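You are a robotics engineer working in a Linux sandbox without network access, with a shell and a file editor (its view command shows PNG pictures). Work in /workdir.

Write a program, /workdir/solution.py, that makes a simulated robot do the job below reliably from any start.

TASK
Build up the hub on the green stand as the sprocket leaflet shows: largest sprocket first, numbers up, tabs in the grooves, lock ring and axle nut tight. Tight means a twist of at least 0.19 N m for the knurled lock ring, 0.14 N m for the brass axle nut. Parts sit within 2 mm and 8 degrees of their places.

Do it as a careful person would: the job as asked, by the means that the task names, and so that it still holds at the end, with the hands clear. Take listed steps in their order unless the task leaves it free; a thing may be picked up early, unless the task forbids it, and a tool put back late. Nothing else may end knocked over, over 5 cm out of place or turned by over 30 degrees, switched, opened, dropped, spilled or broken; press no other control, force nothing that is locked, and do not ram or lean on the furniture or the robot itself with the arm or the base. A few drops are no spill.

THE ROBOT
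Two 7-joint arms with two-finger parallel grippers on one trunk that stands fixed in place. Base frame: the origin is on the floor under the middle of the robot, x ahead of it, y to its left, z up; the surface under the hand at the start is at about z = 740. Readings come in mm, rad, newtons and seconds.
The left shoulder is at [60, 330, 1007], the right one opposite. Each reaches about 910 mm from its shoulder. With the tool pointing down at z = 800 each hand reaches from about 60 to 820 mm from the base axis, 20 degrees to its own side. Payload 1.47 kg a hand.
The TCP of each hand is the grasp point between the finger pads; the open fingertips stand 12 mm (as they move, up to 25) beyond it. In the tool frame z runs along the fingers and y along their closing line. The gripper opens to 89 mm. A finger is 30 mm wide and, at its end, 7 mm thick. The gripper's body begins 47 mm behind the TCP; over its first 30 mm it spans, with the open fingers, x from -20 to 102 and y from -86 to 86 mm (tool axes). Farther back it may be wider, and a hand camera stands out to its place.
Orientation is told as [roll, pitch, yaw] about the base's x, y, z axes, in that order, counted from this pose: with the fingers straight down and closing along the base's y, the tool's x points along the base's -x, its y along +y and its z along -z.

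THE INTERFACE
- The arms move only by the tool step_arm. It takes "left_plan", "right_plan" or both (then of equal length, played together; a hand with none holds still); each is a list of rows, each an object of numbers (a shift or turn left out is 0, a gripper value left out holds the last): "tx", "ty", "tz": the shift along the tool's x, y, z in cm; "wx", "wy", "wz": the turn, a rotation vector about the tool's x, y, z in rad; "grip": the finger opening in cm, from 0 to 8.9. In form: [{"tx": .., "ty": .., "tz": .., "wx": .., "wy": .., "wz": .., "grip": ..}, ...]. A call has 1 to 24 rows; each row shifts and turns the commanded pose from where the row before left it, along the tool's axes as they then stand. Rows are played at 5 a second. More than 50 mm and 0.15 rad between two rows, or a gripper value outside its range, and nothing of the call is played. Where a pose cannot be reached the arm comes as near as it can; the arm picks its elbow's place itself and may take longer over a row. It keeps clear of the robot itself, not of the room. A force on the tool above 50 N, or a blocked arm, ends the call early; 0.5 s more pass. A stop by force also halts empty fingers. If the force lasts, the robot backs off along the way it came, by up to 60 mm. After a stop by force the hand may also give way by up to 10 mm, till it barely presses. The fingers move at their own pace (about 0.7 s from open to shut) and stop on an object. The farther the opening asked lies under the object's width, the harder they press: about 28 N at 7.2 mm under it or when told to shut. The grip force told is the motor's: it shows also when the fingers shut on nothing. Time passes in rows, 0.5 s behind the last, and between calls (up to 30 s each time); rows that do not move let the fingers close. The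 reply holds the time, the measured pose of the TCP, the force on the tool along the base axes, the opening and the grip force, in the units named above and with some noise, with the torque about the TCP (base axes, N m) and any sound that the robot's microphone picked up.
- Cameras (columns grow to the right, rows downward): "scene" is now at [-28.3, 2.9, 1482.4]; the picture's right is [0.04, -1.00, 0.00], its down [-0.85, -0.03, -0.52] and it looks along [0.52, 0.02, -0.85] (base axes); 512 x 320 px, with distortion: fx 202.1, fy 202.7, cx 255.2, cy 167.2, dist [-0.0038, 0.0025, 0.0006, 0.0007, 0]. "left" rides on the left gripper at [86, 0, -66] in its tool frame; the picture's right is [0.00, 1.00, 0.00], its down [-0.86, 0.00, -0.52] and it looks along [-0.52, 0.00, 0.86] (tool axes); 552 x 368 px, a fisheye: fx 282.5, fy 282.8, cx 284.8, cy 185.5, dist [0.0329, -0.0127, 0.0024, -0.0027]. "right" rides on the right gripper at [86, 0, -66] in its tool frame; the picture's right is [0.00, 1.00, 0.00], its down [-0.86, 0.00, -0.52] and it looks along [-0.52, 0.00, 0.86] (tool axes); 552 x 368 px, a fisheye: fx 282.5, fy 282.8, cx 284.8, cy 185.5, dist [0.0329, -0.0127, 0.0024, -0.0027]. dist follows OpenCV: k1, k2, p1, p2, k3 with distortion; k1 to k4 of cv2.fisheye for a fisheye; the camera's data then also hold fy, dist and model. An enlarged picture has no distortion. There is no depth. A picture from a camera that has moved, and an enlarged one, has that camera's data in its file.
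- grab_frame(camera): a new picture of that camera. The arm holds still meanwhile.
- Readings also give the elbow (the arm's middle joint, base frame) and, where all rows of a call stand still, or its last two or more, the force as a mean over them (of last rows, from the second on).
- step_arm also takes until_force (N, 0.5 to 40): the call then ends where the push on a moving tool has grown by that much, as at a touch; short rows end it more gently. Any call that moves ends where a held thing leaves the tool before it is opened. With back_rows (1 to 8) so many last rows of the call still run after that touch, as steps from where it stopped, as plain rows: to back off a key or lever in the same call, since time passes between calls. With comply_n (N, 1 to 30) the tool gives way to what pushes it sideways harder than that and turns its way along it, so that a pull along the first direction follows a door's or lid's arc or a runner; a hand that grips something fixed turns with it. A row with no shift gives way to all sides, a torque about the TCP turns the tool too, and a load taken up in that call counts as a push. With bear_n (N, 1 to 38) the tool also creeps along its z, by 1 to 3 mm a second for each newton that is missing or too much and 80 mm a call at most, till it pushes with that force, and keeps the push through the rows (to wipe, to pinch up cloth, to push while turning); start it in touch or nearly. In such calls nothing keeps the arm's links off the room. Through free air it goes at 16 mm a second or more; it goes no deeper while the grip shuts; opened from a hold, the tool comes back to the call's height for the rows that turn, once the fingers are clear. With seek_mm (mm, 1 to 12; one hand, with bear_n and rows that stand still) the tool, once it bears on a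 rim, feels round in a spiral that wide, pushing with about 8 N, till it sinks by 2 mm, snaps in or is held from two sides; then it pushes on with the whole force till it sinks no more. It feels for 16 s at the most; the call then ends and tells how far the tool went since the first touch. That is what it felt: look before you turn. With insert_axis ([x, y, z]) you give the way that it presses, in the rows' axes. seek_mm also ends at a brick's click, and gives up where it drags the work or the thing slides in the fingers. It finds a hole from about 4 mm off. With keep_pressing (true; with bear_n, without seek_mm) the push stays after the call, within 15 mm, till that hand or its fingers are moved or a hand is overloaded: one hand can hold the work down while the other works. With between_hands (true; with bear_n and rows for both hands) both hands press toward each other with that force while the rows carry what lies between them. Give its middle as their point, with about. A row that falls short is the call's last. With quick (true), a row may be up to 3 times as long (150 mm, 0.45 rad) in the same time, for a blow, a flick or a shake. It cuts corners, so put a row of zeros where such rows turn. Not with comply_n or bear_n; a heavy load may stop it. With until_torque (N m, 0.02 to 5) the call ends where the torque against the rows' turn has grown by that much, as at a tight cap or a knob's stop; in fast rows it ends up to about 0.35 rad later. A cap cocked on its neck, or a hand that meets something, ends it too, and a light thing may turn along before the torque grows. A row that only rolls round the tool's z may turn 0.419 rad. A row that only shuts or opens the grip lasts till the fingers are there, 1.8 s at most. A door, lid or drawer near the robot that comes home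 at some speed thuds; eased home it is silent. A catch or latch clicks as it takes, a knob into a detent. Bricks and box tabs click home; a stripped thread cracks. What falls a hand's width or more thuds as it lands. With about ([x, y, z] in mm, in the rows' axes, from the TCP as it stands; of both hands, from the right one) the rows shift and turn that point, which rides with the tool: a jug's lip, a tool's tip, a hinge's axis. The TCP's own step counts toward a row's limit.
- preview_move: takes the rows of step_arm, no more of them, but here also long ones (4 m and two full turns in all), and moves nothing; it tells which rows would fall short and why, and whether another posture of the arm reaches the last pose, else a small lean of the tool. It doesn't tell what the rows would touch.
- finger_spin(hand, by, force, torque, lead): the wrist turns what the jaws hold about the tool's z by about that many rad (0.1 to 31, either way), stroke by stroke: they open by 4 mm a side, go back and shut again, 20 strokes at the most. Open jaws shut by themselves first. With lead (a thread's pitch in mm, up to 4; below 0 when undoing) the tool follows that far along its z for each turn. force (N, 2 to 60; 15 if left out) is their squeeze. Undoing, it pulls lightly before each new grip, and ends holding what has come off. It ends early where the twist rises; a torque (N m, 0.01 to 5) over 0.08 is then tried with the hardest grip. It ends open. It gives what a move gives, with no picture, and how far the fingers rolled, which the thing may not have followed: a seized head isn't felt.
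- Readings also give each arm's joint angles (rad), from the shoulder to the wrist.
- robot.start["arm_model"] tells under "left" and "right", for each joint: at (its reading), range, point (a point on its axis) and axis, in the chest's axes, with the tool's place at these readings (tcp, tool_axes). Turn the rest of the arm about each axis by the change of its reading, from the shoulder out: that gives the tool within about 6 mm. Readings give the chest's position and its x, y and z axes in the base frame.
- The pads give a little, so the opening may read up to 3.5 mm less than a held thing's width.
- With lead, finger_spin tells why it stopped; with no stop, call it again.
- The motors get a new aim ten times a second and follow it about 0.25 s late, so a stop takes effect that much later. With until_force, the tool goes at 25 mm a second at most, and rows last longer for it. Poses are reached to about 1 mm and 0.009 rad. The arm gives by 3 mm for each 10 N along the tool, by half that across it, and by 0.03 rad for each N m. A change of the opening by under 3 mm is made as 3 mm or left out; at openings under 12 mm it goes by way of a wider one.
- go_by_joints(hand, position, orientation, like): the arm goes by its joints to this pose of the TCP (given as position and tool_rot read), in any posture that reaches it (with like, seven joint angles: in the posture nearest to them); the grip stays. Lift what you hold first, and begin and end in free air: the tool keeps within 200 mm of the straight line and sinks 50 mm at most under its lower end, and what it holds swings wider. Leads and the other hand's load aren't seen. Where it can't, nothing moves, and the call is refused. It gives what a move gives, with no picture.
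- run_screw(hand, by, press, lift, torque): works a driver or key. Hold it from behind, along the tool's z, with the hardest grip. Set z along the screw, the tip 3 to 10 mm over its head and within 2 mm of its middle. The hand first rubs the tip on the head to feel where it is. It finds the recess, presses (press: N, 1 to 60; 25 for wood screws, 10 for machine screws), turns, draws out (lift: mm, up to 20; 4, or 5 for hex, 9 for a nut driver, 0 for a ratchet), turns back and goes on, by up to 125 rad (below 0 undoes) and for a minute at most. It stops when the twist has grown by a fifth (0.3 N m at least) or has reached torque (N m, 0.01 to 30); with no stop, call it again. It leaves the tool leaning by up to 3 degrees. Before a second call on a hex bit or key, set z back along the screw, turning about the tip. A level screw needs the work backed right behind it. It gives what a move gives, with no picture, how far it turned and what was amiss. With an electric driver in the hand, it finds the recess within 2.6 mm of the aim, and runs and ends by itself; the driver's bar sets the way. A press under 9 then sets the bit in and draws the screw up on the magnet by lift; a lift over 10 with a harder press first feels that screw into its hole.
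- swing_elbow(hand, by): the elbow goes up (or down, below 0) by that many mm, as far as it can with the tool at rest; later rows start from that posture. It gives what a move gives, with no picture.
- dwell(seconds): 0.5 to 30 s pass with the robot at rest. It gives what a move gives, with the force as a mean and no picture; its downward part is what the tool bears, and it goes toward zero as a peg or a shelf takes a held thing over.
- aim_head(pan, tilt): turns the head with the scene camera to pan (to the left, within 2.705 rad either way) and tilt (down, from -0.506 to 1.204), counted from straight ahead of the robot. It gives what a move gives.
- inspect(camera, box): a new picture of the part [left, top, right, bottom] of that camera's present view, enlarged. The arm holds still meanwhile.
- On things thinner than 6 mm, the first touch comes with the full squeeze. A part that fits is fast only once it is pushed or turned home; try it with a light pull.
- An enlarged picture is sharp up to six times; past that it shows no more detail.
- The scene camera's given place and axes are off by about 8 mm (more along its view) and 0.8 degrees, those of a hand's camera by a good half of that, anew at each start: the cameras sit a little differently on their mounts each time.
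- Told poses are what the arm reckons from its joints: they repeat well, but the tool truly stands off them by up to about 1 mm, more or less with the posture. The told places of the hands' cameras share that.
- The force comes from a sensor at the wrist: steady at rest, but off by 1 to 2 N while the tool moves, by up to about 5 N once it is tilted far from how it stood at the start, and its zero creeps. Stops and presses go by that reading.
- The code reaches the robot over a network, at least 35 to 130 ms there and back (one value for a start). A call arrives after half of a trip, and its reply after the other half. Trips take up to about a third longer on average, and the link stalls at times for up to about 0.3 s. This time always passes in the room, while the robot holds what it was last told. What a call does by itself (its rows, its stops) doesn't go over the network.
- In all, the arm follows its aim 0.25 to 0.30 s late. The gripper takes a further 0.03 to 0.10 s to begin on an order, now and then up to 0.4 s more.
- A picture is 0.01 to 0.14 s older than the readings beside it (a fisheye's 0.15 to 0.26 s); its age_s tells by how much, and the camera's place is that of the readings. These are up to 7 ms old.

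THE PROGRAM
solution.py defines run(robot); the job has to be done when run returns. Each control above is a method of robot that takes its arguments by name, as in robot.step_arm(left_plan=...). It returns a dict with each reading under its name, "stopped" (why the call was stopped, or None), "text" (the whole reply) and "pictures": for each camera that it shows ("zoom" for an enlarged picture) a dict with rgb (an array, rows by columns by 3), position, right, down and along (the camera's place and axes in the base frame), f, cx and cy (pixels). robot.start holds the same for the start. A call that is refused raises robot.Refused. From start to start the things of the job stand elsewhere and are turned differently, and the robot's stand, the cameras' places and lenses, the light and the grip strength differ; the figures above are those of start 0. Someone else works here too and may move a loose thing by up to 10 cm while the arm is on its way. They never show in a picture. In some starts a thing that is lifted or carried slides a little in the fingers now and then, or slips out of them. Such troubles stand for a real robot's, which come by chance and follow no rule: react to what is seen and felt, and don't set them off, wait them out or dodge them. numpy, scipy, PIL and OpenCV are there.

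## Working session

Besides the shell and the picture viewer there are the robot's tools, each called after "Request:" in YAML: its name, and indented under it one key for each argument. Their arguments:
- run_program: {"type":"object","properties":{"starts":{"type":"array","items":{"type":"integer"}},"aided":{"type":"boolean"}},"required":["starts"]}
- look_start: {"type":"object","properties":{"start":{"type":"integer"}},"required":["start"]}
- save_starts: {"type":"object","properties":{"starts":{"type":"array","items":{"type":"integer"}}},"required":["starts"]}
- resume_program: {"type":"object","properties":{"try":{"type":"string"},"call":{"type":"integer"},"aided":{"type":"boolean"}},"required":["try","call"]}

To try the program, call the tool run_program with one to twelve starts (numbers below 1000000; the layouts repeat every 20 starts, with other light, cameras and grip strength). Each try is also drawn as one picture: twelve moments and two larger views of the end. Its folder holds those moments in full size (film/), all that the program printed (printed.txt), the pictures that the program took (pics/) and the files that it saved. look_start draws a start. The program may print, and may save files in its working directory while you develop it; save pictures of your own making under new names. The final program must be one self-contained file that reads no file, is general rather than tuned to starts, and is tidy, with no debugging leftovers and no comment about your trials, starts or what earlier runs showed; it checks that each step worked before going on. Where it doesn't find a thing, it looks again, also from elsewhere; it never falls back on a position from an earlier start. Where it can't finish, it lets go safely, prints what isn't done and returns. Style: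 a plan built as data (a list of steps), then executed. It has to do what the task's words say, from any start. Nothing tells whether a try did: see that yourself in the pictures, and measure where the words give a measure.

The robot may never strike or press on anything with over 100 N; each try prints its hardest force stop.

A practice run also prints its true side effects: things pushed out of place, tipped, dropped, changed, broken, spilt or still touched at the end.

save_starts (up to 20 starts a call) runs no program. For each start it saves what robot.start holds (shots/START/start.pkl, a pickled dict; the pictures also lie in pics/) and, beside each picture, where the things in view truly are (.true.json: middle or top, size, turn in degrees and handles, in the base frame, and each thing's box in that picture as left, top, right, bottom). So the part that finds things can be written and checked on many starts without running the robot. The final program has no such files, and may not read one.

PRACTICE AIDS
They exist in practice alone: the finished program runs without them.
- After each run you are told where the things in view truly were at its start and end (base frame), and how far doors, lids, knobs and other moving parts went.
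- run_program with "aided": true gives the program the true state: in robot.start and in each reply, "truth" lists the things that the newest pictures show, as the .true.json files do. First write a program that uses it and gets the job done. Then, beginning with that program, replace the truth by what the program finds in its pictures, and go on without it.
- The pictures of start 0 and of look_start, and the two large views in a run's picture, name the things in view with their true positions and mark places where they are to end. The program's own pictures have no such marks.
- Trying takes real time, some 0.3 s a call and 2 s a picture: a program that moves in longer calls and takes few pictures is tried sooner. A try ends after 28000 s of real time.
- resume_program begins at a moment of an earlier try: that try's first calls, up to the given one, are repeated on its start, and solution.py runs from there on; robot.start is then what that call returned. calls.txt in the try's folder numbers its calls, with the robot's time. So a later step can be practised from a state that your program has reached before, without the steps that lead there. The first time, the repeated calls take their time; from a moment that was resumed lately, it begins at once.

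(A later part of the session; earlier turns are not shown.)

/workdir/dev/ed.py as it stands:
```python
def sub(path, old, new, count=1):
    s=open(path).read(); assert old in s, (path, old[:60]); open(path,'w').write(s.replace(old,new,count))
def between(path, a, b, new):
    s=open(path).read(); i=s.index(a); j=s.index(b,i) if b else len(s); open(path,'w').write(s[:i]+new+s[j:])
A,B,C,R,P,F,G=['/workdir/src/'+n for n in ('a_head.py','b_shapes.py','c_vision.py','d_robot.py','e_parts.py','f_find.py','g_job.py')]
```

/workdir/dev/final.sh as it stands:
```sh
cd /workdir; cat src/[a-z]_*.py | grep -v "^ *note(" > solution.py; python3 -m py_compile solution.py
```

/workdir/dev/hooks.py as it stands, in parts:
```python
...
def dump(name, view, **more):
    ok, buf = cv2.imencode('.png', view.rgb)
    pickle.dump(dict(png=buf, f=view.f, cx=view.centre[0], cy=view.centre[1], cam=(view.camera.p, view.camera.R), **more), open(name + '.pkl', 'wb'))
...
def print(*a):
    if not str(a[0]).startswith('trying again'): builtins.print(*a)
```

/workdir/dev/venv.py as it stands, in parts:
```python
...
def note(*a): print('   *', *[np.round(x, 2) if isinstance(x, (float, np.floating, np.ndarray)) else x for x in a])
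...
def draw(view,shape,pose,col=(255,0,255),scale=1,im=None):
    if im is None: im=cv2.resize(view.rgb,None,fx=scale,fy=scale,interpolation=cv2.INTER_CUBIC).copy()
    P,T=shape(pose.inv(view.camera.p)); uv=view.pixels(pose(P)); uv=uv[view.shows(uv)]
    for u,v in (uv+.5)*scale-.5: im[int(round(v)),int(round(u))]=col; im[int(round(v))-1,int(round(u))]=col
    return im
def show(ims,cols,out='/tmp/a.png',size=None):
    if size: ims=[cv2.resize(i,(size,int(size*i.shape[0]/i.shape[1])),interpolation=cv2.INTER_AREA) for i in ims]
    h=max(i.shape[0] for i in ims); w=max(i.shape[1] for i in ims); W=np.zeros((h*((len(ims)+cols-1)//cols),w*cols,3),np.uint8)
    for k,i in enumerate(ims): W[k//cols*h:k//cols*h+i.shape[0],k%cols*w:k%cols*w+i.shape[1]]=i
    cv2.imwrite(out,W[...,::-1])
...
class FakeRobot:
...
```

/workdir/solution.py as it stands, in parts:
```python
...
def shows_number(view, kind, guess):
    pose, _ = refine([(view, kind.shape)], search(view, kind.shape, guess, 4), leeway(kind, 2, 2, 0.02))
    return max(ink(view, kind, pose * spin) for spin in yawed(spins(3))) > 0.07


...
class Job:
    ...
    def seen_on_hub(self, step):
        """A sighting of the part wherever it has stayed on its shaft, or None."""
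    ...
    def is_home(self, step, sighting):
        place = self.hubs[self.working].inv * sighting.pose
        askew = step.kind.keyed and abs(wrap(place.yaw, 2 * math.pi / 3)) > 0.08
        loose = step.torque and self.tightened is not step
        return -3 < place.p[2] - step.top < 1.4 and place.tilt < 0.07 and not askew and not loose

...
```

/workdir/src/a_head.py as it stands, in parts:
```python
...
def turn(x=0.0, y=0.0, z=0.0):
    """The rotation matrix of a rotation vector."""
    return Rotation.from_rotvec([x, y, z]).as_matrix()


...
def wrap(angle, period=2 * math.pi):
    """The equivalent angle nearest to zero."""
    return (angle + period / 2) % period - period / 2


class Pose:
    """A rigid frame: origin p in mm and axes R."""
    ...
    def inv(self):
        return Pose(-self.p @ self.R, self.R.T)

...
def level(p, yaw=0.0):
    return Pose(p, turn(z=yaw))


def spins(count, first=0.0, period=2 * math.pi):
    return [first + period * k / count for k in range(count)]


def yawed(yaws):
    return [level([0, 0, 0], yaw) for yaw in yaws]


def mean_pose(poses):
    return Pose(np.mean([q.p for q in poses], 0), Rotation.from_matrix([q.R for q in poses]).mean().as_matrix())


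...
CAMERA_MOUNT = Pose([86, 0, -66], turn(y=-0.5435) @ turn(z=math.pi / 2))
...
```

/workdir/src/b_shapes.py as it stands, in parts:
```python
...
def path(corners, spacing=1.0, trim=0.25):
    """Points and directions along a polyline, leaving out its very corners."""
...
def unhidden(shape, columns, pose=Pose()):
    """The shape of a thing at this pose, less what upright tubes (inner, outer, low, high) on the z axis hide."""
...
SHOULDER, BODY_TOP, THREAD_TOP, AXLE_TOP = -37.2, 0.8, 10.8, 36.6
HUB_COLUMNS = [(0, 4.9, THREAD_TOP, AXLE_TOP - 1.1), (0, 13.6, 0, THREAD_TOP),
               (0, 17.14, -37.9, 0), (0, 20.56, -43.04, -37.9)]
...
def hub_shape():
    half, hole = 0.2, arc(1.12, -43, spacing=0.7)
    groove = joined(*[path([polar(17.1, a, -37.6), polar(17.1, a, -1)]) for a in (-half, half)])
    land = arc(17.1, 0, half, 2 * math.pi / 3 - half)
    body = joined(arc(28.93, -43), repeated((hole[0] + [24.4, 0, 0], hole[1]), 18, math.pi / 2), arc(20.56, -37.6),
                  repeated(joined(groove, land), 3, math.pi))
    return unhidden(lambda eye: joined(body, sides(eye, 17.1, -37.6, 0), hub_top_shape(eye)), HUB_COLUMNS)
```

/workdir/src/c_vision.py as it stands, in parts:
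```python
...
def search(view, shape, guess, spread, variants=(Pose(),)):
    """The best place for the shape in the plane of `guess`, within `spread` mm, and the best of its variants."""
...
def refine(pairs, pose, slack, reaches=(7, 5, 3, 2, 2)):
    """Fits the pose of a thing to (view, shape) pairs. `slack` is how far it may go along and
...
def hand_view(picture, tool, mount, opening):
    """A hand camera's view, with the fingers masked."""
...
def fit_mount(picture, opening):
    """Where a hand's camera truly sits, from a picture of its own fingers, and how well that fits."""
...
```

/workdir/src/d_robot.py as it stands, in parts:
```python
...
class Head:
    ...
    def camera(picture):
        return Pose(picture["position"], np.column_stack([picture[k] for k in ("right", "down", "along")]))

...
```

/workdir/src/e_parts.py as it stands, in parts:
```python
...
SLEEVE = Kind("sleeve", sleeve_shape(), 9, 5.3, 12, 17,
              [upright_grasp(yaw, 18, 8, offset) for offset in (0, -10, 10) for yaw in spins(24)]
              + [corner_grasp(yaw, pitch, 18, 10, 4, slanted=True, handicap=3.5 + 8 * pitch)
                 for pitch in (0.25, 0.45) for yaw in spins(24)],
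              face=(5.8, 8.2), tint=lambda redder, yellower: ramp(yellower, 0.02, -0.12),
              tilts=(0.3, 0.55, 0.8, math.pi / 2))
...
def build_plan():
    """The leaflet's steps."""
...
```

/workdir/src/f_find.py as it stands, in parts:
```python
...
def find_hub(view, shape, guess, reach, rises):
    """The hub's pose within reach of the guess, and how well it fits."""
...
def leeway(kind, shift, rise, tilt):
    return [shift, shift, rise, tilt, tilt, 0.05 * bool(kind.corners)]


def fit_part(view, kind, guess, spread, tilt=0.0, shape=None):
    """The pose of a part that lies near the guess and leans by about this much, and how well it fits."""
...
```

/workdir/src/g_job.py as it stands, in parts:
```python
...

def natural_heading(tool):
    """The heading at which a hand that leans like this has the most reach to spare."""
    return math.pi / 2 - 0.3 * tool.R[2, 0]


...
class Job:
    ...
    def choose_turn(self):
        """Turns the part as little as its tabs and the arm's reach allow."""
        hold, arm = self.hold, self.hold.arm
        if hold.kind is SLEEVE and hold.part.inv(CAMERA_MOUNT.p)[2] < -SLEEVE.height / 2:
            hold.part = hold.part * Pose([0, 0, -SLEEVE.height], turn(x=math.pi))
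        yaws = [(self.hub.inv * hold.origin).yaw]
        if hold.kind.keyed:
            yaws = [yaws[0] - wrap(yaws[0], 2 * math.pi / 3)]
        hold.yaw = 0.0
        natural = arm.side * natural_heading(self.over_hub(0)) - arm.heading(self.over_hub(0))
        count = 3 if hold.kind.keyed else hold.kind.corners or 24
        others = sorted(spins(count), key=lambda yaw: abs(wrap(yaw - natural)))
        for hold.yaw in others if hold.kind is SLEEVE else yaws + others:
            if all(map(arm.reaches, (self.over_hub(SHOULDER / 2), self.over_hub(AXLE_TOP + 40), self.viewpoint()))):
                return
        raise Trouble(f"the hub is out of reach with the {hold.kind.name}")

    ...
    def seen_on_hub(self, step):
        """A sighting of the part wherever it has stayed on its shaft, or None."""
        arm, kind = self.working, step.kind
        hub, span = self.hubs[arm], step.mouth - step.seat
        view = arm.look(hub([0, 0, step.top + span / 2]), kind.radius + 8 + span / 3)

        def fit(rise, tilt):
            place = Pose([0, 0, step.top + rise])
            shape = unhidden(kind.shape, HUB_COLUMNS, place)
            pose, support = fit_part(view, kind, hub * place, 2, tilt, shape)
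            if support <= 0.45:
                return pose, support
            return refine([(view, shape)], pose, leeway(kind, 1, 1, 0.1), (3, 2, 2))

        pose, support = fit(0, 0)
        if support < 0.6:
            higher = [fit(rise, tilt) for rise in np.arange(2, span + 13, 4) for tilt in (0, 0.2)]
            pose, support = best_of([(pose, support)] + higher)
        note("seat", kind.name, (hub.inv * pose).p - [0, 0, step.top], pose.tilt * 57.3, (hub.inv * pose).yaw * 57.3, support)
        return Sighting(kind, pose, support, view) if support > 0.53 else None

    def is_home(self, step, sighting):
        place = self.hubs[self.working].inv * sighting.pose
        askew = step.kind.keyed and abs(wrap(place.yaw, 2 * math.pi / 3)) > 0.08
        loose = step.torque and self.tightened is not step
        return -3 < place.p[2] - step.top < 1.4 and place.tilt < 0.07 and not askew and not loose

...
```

View /workdir/runs/044_start313/film.png

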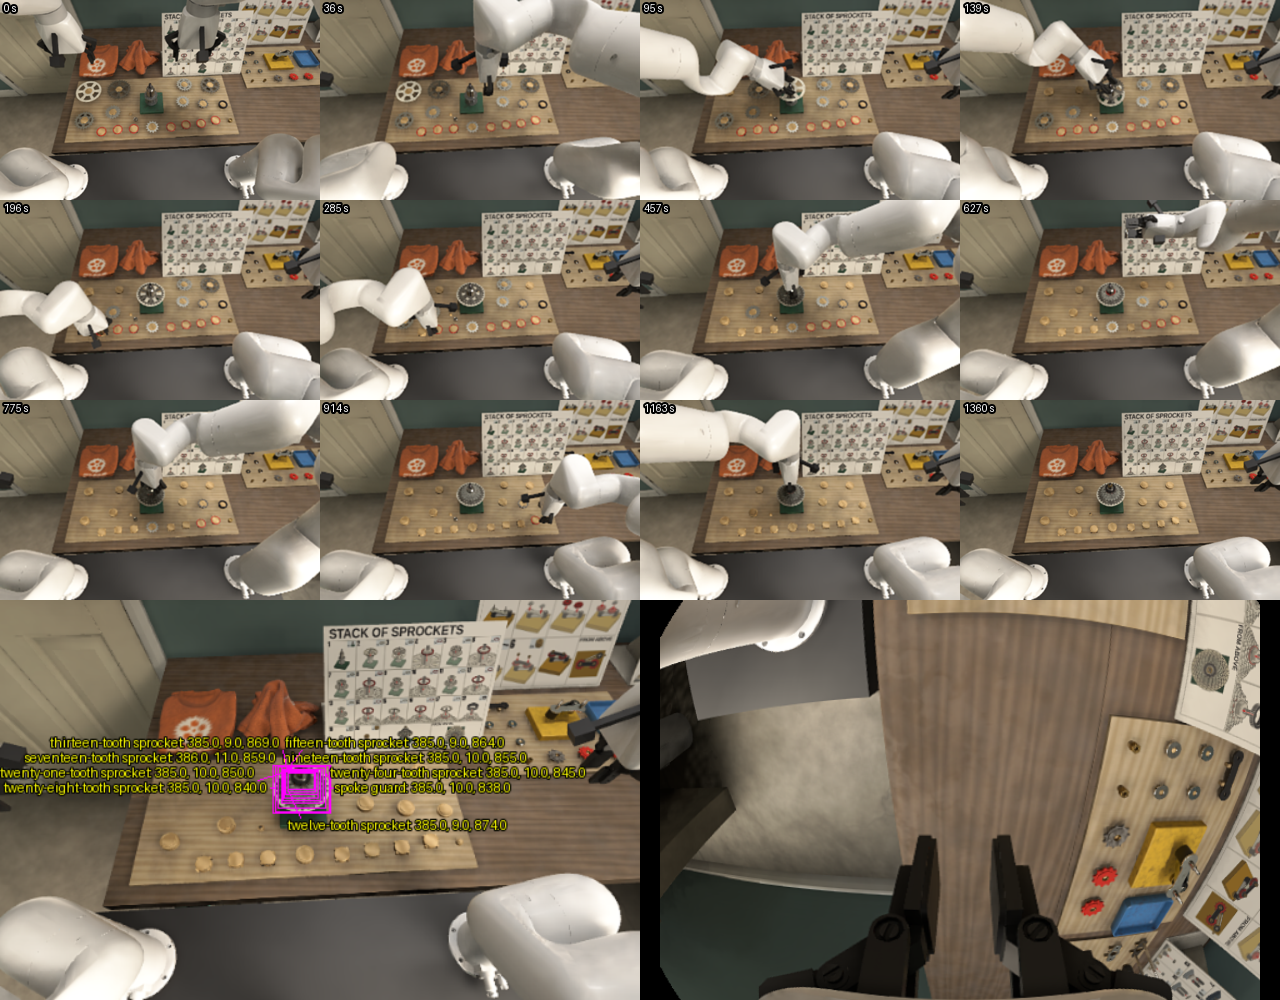

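```bash
cd /workdir; awk '$2>530 && $2<760 && $4=="inspect"' runs/044_start313/calls.txt | tr '\n' ';'; cat > dev/sheet.py <<'EOF'
import sys, cv2, numpy as np, os
run=sys.argv[1]; t0,t1=float(sys.argv[2]),float(sys.argv[3]); size=int(sys.argv[4]) if len(sys.argv)>4 else 300
d=f'/workdir/runs/{run}'
ims=[]
for l in open(d+'/calls.txt'):
    p=l.split()
    if len(p)>3 and p[3]=='inspect' and t0<=float(p[1])<=t1:
        f=f'{d}/pics/{int(p[0]):03d}_zoom.png'
        if os.path.exists(f):
            im=cv2.resize(cv2.imread(f),(size,size),interpolation=cv2.INTER_AREA)
            cv2.putText(im,f'{p[0]} {p[1]}',(3,14),0,0.5,(0,255,255),1); ims.append(im)
n=1500//size
while len(ims)%n: ims.append(np.zeros_like(ims[0]))
cv2.imwrite('/tmp/a.png',np.vstack([np.hstack(ims[i:i+n]) for i in range(0,len(ims),n)]))
EOF
python3 dev/sheet.py 044_start313 530 760
```

```text
295 533.6 s inspect;296 533.7 s inspect;303 552.9 s inspect;306 555.0 s inspect;309 557.2 s inspect;313 563.3 s inspect;325 590.7 s inspect;327 592.6 s inspect;343 635.5 s inspect;345 637.4 s inspect;356 663.6 s inspect;357 664.0 s inspect;368 689.7 s inspect;373 698.6 s inspect;377 706.2 s inspect;385 718.1 s inspect;386 718.4 s inspect;393 737.4 s inspect;396 741.9 s inspect;400 747.0 s inspect;408 759.0 s inspect;409 759.1 s inspect;
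```

View /tmp/a.png

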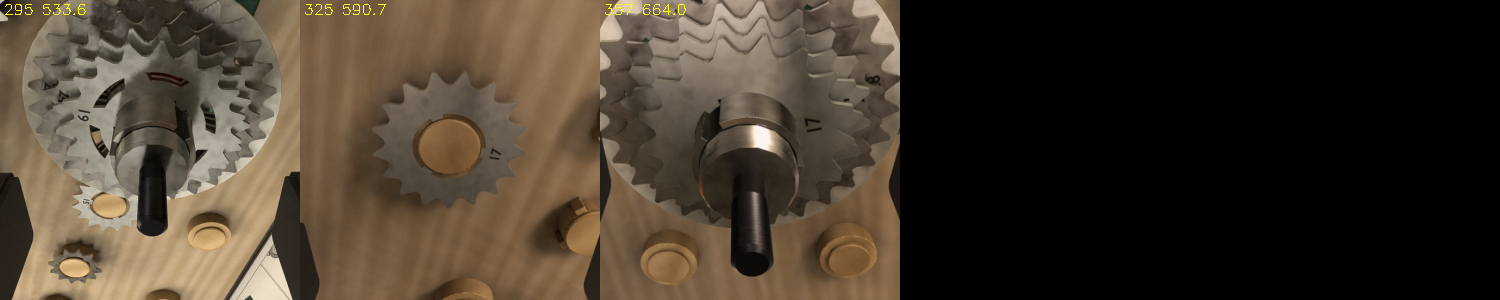

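```bash
cd /workdir; cat > dev/sheet.py <<'EOF'
import sys, cv2, numpy as np, os, glob
run=sys.argv[1]; t0,t1=float(sys.argv[2]),float(sys.argv[3]); size=int(sys.argv[4]) if len(sys.argv)>4 else 300
d=f'/workdir/runs/{run}'
ims=[]
files=sorted(glob.glob(d+'/pics/*_zoom.png'),key=lambda f:int(os.path.basename(f).split('_')[0]))
calls=[l.split() for l in open(d+'/calls.txt') if l.split()[-1]=='inspect']
for p,f in zip(calls,files):
    if t0<=float(p[1])<=t1:
        im=cv2.resize(cv2.imread(f),(size,size),interpolation=cv2.INTER_AREA)
        cv2.putText(im,f'{p[0]} {p[1]} f{os.path.basename(f)[:3]}',(3,14),0,0.5,(0,255,255),1); ims.append(im)
n=1500//size
while len(ims)%n: ims.append(np.zeros_like(ims[0]))
cv2.imwrite('/tmp/a.png',np.vstack([np.hstack(ims[i:i+n]) for i in range(0,len(ims),n)]))
print(len(calls),len(files))
EOF
python3 dev/sheet.py 044_start313 530 700; cat runs/044_start313/pics/325_zoom.json
```

```text
128 128
{"position": [360.1, 107.9, 907.1], "right": [-0.9853, -0.1709, 0.0026], "down": [-0.1449, 0.8431, 0.5178], "along": [-0.0906, 0.5098, -0.8555], "f": 627.7, "cx": 256.0, "cy": 300.4, "age_s": 0.171}
```

View /tmp/a.png

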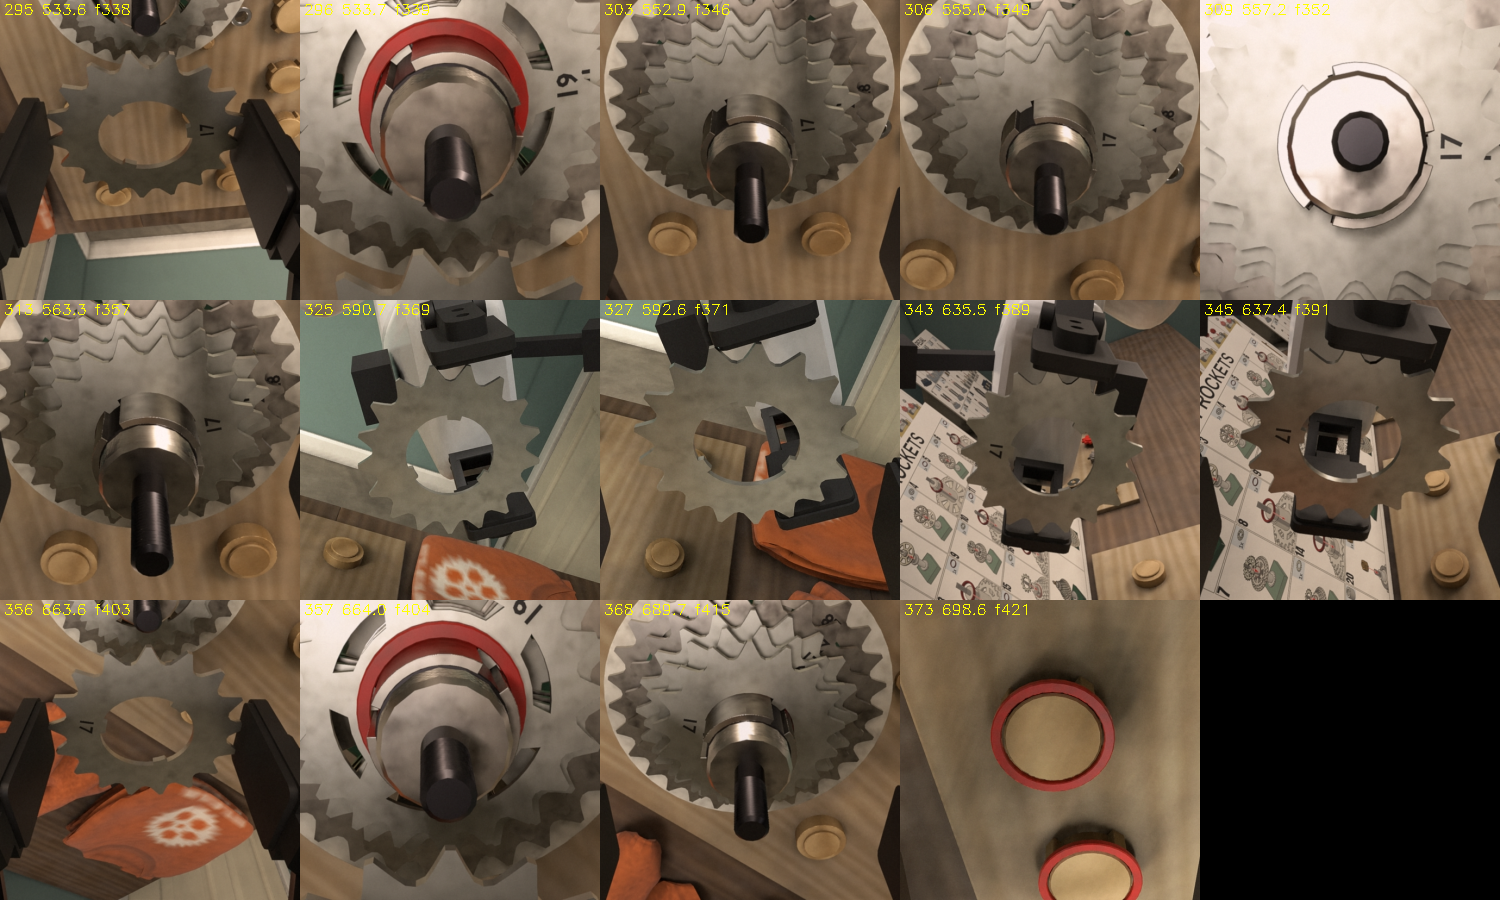

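```bash
cd /workdir; cat dev/venv.py; cat > dev/pv.py <<'EOF'
# offline views from the pics of a clean run
import json, glob, os
exec(open('/workdir/dev/venv.py').read())
def pic(run, n):
    d=json.load(open(f'/workdir/runs/{run}/pics/{n:03d}_zoom.json'))
    d['rgb']=cv2.imread(f'/workdir/runs/{run}/pics/{n:03d}_zoom.png')[...,::-1].copy(); return d
def zooms(run): return sorted(int(os.path.basename(f).split('_')[0]) for f in glob.glob(f'/workdir/runs/{run}/pics/*_zoom.png'))
def pview(run, n, mount, opening):
    p=pic(run,n); tool=Head.camera(p)*CAMERA_MOUNT.inv
    return hand_view(p, tool, mount, opening)
EOF
python3 dev/sheet.py 044_start313 0 60 250
```

```text
import pickle,glob,sys,time,os
for _f in sorted(glob.glob('/workdir/src/[a-z]_*.py')): exec(open(_f).read())
np.set_printoptions(suppress=True, precision=2, linewidth=200)
def note(*a): print('   *', *[np.round(x, 2) if isinstance(x, (float, np.floating, np.ndarray)) else x for x in a])
def ld(s,n,run='019'): return pickle.load(open(f'/workdir/runs/{run}_start{s}/{n}.pkl','rb'))
def draw(view,shape,pose,col=(255,0,255),scale=1,im=None):
    if im is None: im=cv2.resize(view.rgb,None,fx=scale,fy=scale,interpolation=cv2.INTER_CUBIC).copy()
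    P,T=shape(pose.inv(view.camera.p)); uv=view.pixels(pose(P)); uv=uv[view.shows(uv)]
    for u,v in (uv+.5)*scale-.5: im[int(round(v)),int(round(u))]=col; im[int(round(v))-1,int(round(u))]=col
    return im
def show(ims,cols,out='/tmp/a.png',size=None):
    if size: ims=[cv2.resize(i,(size,int(size*i.shape[0]/i.shape[1])),interpolation=cv2.INTER_AREA) for i in ims]
    h=max(i.shape[0] for i in ims); w=max(i.shape[1] for i in ims); W=np.zeros((h*((len(ims)+cols-1)//cols),w*cols,3),np.uint8)
    for k,i in enumerate(ims): W[k//cols*h:k//cols*h+i.shape[0],k%cols*w:k%cols*w+i.shape[1]]=i
    cv2.imwrite(out,W[...,::-1])
STARTS=[0,1,4,5,6,8,10,12]
def mounts(): return {k:Pose(*v) for k,v in pickle.load(open('/tmp/mounts.pkl','rb')).items()}
def hv(s,n,run='019'):
    z=ld(s,n,run); return hand_view(z,Pose(*z['tcp']),MOUNTS[s,n.split('_')[0]],z['w']),z
def lv(path):
    z=pickle.load(open(path,'rb')); z['rgb']=cv2.imdecode(z['png'],1)
    if 'tool' in z:
        T=Pose(*z['tool']); v=hand_view(z,T,T.inv*Pose(*z['cam']),z['w']); v.tool=T
    else: v=View(z,Pose(*z['cam']))
    v.z=z; return v
class FakeRobot:
    Refused=KeyError
    def __init__(s,n=0): s.start=pickle.load(open(f'/workdir/shots/{n}/start.pkl','rb'))
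import re
def tagged(run,pat,step=None):
    """(view, line) for the notes that match, within steps whose title matches"""
    n=0; on=step is None; out=[]
    for l in open(f'/workdir/runs/{run}/log.txt').read().split('\n'):
        m=re.match(r'# ?(\d+)',l)
        if m: n=int(m[1])
        if step and '=====' in l: on=bool(re.search(step,l))
        if on and re.search(r'\* '+pat,l):
            for k in (1,2):
                f=f'/workdir/runs/{run}/v{n+k+(pat.startswith("hub")):03d}.pkl'
                if os.path.exists(f): out.append((lv(f),l)); break
    return out
def hubz(run):
    l=[l for l in open(f'/workdir/runs/{run}/log.txt') if 'head error' in l][0]
    return np.array([float(x) for x in re.findall(r'-?\d+\.?\d*',l)[:3]])
128 128
```

View /tmp/a.png

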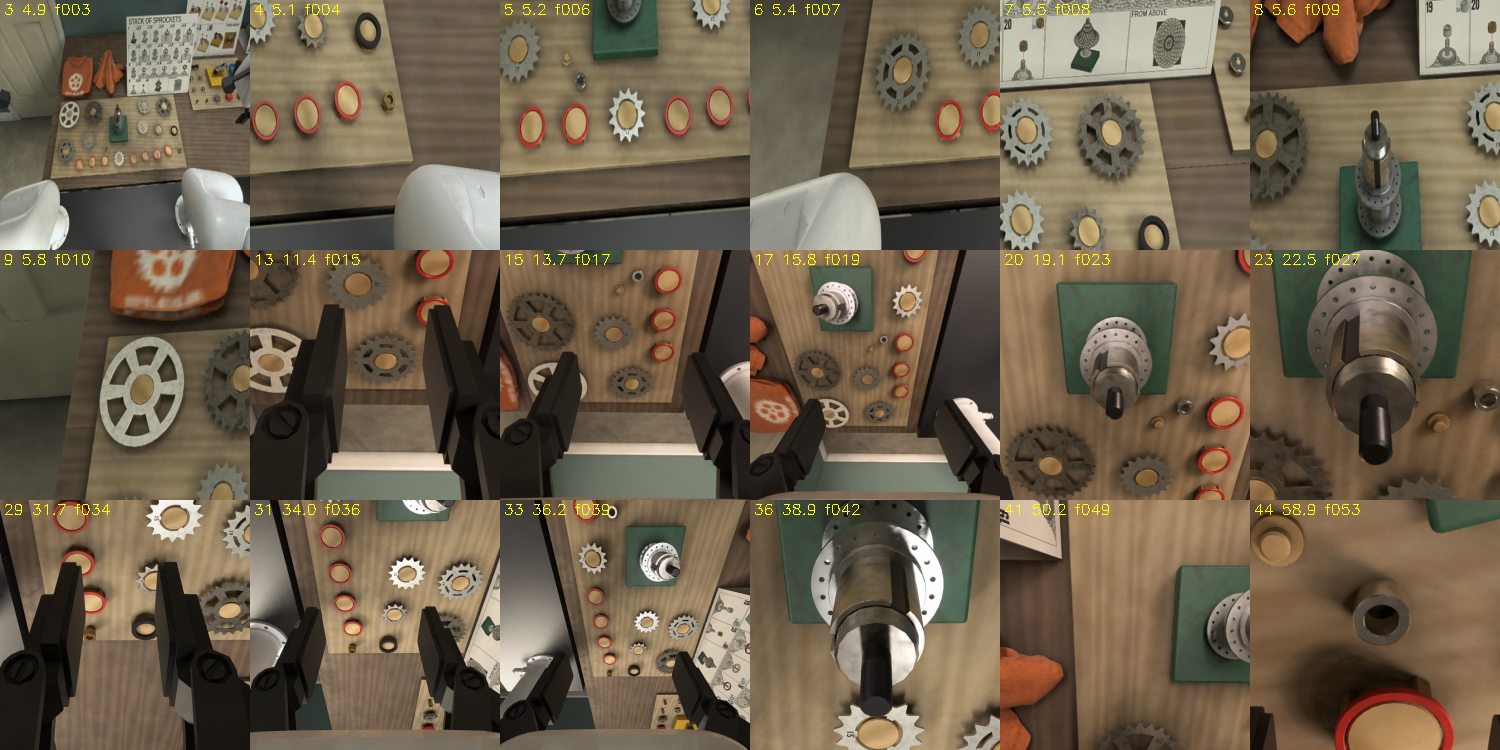

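```bash
cd /workdir; cat > /tmp/r.py <<'EOF'
exec(open('/workdir/dev/pv.py').read())
run='044_start313'
fits=[fit_mount(pic(run,n),w) for n,w in ((15,30),(17,60),(19,88.8))]
print([round(s,2) for m,s in fits]); mount=mean_pose([m for m,s in fits if s>.75])
v=pview(run,23,mount,89); shape=hub_shape()
hub,s=find_hub(v,shape,level([385,10,874]),45,range(-15,16,5)); print(hub.p,s)
v=pview(run,27,mount,89); hub,s=refine([(v,shape)],search(v,shape,hub,4),[3,3,3,0,0,.05]); print(hub.p,hub.yaw,s)
pickle.dump(((mount.p,mount.R),(hub.p,hub.R)),open('/tmp/m313.pkl','wb'))
step=build_plan()[9]; kind=step.kind; print(kind.name, step.top)
ims=[]
for n,w in ((346,79),(349,89)):
    view=pview(run,n,mount,w); span=step.mouth-step.seat
    def fit(rise,tilt):
        place=Pose([0,0,step.top+rise]); shape=unhidden(kind.shape,HUB_COLUMNS,place)
        pose,support=fit_part(view,kind,hub*place,2,tilt,shape)
        if support>.45: pose,support=refine([(view,shape)],pose,leeway(kind,1,1,.1),(3,2,2))
        return pose,support
    for rise,tilt in [(0,0)]+[(r,t) for r in np.arange(2,span+13,4) for t in (0,.2)]:
        p,s=fit(rise,tilt); q=hub.inv*p; print(n,rise,tilt,q.p-[0,0,step.top],round(q.tilt,3),round(q.yaw*57.3,1),round(s,2))
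        if rise==0: ims.append(draw(view,unhidden(kind.shape,HUB_COLUMNS,q),p))
show(ims,2)
EOF
python3 /tmp/r.py
```

```text
[0.95, 0.95, 0.9]
[385.19  10.47 875.28] 0.8133154712182289
[385.02  10.56 875.36] 0.0012021480844308305 0.6497657366070038
17-tooth sprocket -13.799999999999999
346 0 0 [ 0.37 -0.11 -0.06] 0.008 1.1 0.72
346 2.0 0 [ 0.37 -0.12 -0.05] 0.008 1.1 0.71
346 2.0 0.2 [ 0.24 -0.55  2.8 ] 0.14 0.5 0.47
346 6.0 0 [ 0.24 -1.    2.05] 0.017 0.7 0.54
346 6.0 0.2 [ 0.13 -0.93  3.54] 0.13 1.4 0.48
346 10.0 0 [ 0.29 -0.07  9.77] 0.004 114.7 0.21
346 10.0 0.2 [-0.5  -1.95  7.45] 0.251 -20.1 0.37
346 14.0 0 [ 0.59  1.51 13.43] 0.021 -0.2 0.21
346 14.0 0.2 [-0.79 -2.25 14.27] 0.242 46.4 0.24
346 18.0 0 [-0.25 -0.73 17.13] 0.007 -0.1 0.19
346 18.0 0.2 [ 1.5  -1.92 18.52] 0.165 -115.3 0.21
346 22.0 0 [-1.81 -2.12 22.82] 0.001 -61.7 0.2
346 22.0 0.2 [ 0.25 -1.26 21.2 ] 0.205 27.7 0.22
346 26.0 0 [-0.13  1.78 25.6 ] 0.007 53.3 0.16
346 26.0 0.2 [-0.21 -1.43 25.32] 0.228 148.9 0.19
349 0 0 [ 0.18 -0.16 -0.01] 0.006 -19.6 0.7
349 2.0 0 [ 0.18 -0.16 -0.01] 0.006 -146.7 0.7
349 2.0 0.2 [ 0.2  -0.29  1.51] 0.09 -147.3 0.48
349 6.0 0 [ 0.18 -0.2   0.09] 0.006 -19.6 0.69
349 6.0 0.2 [ 0.33 -0.95  3.57] 0.149 0.6 0.46
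349 10.0 0 [ 0.16 -2.28  9.45] 0.012 -22.8 0.25
349 10.0 0.2 [ 0.24 -2.41  8.29] 0.297 -18.5 0.37
349 14.0 0 [ 0.19  0.73 13.9 ] 0.004 122.9 0.24
349 14.0 0.2 [ 0.43 -0.69 14.45] 0.215 102.3 0.25
349 18.0 0 [ 0.03 -0.24 15.87] 0.009 -116.7 0.22
349 18.0 0.2 [ 0.64 -2.67 17.62] 0.2 101.5 0.27
349 22.0 0 [ 2.28 -0.44 20.58] 0.005 -121.3 0.17
349 22.0 0.2 [ 0.69 -1.86 21.48] 0.204 -116.9 0.23
349 26.0 0 [ 1.   -1.46 25.04] 0.007 -103.3 0.14
349 26.0 0.2 [-2.31 -2.42 25.66] 0.173 -176.1 0.17
```

View /tmp/a.png

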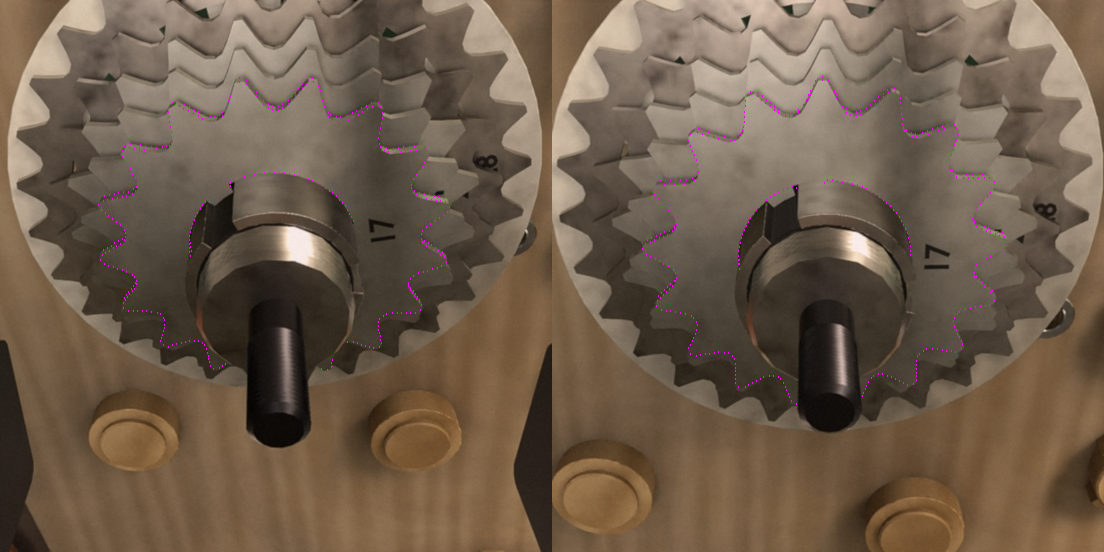

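```bash
cd /workdir; python3 dev/sheet.py 044_start313 150 530 187
```

```text
128 128
```

View /tmp/a.png

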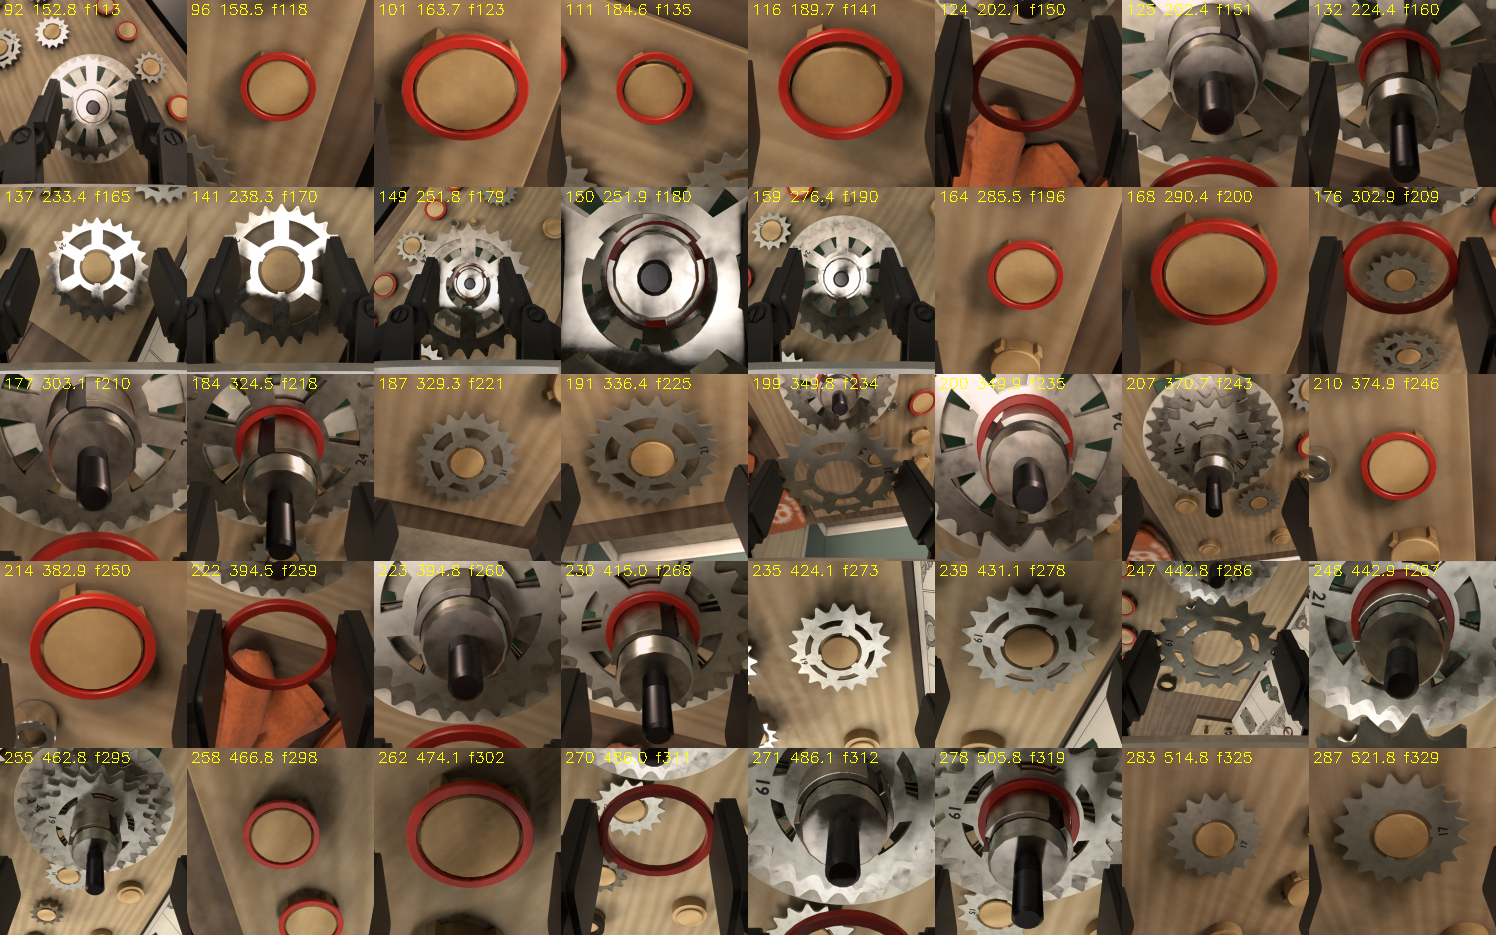

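```bash
cd /workdir; cp -r src bak/src9; python3 - <<'EOF'
exec(open('/workdir/dev/ed.py').read())
between(G, '''        """Turns the part as little as its tabs and the arm's reach allow."""''', '''        hold.yaw = 0.0
        natural''', '''        """Turns the part as the leaflet shows it, or else as its tabs and the arm's reach allow."""
        hold, arm = self.hold, self.hold.arm
        if hold.kind is SLEEVE and hold.part.inv(CAMERA_MOUNT.p)[2] < -SLEEVE.height / 2:
            hold.part = hold.part * Pose([0, 0, -SLEEVE.height], turn(x=math.pi))
        first = 0.0 if hold.kind.keyed else (self.hub.inv * hold.origin).yaw
        if hold.kind.corners:
            first -= wrap(first, 2 * math.pi / hold.kind.corners)
''')
sub(G, 'else yaws + others:', 'else [first] + others:')
sub(G, '''        note("seat", kind.name''', '''        if kind.keyed and pose.p[2] < hub.p[2] + BODY_TOP:      # the hub hides the tabs, which must be in its grooves
            alike = [pose * spin for spin in yawed(spins(kind.corners))]
            pose = min(alike, key=lambda other: off_grooves(hub.inv * other))
        note("seat", kind.name''')
sub(G, 'askew = step.kind.keyed and abs(wrap(place.yaw, 2 * math.pi / 3)) > 0.08', 'askew = step.kind.keyed and off_grooves(place) > 0.08')
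sub(G, '''def natural_heading(tool):''', '''def off_grooves(place):
    """By how much the tabs of a sprocket at this place on the hub miss the grooves."""
    return abs(wrap(place.yaw, 2 * math.pi / 3))


def natural_heading(tool):''')
EOF
grep -n "def choose_turn" -A 20 src/g_job.py; python3 - <<'EOF'
exec(open('/workdir/dev/venv.py').read())
for s in build_plan(): print(s.kind.name, round(s.seat,2), round(s.top,2))
EOF
grep -h "\* seat.*12-tooth" runs/04[0-3]*/log.txt runs/03*/log.txt| head -30
```

```text
583:    def choose_turn(self):
584-        """Turns the part as the leaflet shows it, or else as its tabs and the arm's reach allow."""
585-        hold, arm = self.hold, self.hold.arm
586-        if hold.kind is SLEEVE and hold.part.inv(CAMERA_MOUNT.p)[2] < -SLEEVE.height / 2:
587-            hold.part = hold.part * Pose([0, 0, -SLEEVE.height], turn(x=math.pi))
588-        first = 0.0 if hold.kind.keyed else (self.hub.inv * hold.origin).yaw
589-        if hold.kind.corners:
590-            first -= wrap(first, 2 * math.pi / hold.kind.corners)
591-        hold.yaw = 0.0
592-        natural = arm.side * natural_heading(self.over_hub(0)) - arm.heading(self.over_hub(0))
593-        count = 3 if hold.kind.keyed else hold.kind.corners or 24
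594-        others = sorted(spins(count), key=lambda yaw: abs(wrap(yaw - natural)))
595-        for hold.yaw in others if hold.kind is SLEEVE else [first] + others:
596-            if all(map(arm.reaches, (self.over_hub(SHOULDER / 2), self.over_hub(AXLE_TOP + 40), self.viewpoint()))):
597-                return
598-        raise Trouble(f"the hub is out of reach with the {hold.kind.name}")
599-
600-    def viewpoint(self):
601-        """The tool's pose from which its camera sees the hub past the held part, or through its bore."""
602-        tool = self.over_hub(AXLE_TOP + 10)
603-        away = (self.hub.p - tool(CAMERA_MOUNT.p)) * [1, 1, 0]
spoke guard -37.2 -35.2
28-tooth sprocket -35.2 -33.2
spacer ring -33.2 -30.35
24-tooth sprocket -30.35 -28.35
spacer ring -28.35 -25.5
21-tooth sprocket -25.5 -23.5
spacer ring -23.5 -20.65
19-tooth sprocket -20.65 -18.65
spacer ring -18.65 -15.8
17-tooth sprocket -15.8 -13.8
spacer ring -13.8 -10.95
15-tooth sprocket -10.95 -8.95
spacer ring -8.95 -6.1
13-tooth sprocket -6.1 -4.1
spacer ring -4.1 -1.25
12-tooth sprocket -1.25 0.75
lock ring 0.75 9.75
sleeve 10.8 22.8
axle nut 22.8 31.8
   * seat 12-tooth sprocket [ 0.1  -0.1   0.14] 0.11 0.04 0.86
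   * seat 12-tooth sprocket [-0.23  0.32  0.26] 0.28 0.06 0.83
   * seat 12-tooth sprocket [0.18 0.56 0.35] 0.23 0.2 0.79
   * seat 12-tooth sprocket [0.11 0.26 0.22] 0.19 -0.27 0.85
   * seat 12-tooth sprocket [-0.03  0.57  0.36] 0.11 0.0 0.84
   * seat 12-tooth sprocket [-0.12  0.37  0.25] 0.14 -0.25 0.84
   * seat 12-tooth sprocket [ 0.18  0.8  -1.13] 0.26 117.62 0.69
   * seat 12-tooth sprocket [0.23 0.29 0.48] 0.19 -0.02 0.79
   * seat 12-tooth sprocket [-0.37  0.18  0.2 ] 0.08 0.22 0.83
   * seat 12-tooth sprocket [ 0.24 -0.03  0.38] 0.11 0.15 0.79
   * seat 12-tooth sprocket [-0.2   0.54  0.51] 0.19 -0.07 0.79
   * seat 12-tooth sprocket [-0.23  0.5   0.26] 0.11 0.0 0.77
   * seat 12-tooth sprocket [ 0.48 -0.1   3.46] 9.34 0.26 0.39
   * seat 12-tooth sprocket [ 0.98  0.56 -0.94] 0.84 89.72 0.37
   * seat 12-tooth sprocket [-0.23  0.24  0.76] 0.27 60.52 0.88
   * seat 12-tooth sprocket [-0.68  0.09  0.45] 0.34 0.4 0.91
   * seat 12-tooth sprocket [ 0.12  0.01 -0.12] 0.09 -0.04 0.78
   * seat 12-tooth sprocket [0.6  0.   0.19] 0.07 -1.22 0.79
```

```bash
cd /workdir; python3 - <<'EOF'
exec(open('/workdir/dev/ed.py').read())
sub(G, '''        if kind.keyed and pose.p[2] < hub.p[2] + BODY_TOP:      # the hub hides the tabs, which must be in its grooves
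''', '''        if kind.keyed and pose.p[2] < hub.p[2] - 2:     # the hub hides the tabs, which can only be in its grooves
''')
EOF
sh dev/final.sh; awk 'length>120' solution.py; cat > /tmp/r2.py <<'EOF'
exec(open('/workdir/dev/pv.py').read())
run='044_start313'
m,h=pickle.load(open('/tmp/m313.pkl','rb')); mount,hub=Pose(*m),Pose(*h)
job=Job(FakeRobot(13),build_plan()); job.hub=hub; job.hubs={a:hub for a in job.arms}
for n,w in ((346,79),(349,89)):
    job.working.look=lambda *a: pview(run,n,mount,w)
    s=job.seen_on_hub(job.plan[9]); print(job.is_home(job.plan[9],s), shows_number(s.view,s.kind,s.pose))
EOF
python3 /tmp/r2.py; cp solution.py bak/final2.py
```

```text
   * seat 17-tooth sprocket [ 0.37 -0.11 -0.06] 0.44 1.11 0.72
True True
   * seat 17-tooth sprocket [ 0.18 -0.16 -0.01] 0.36 1.59 0.7
True True
```

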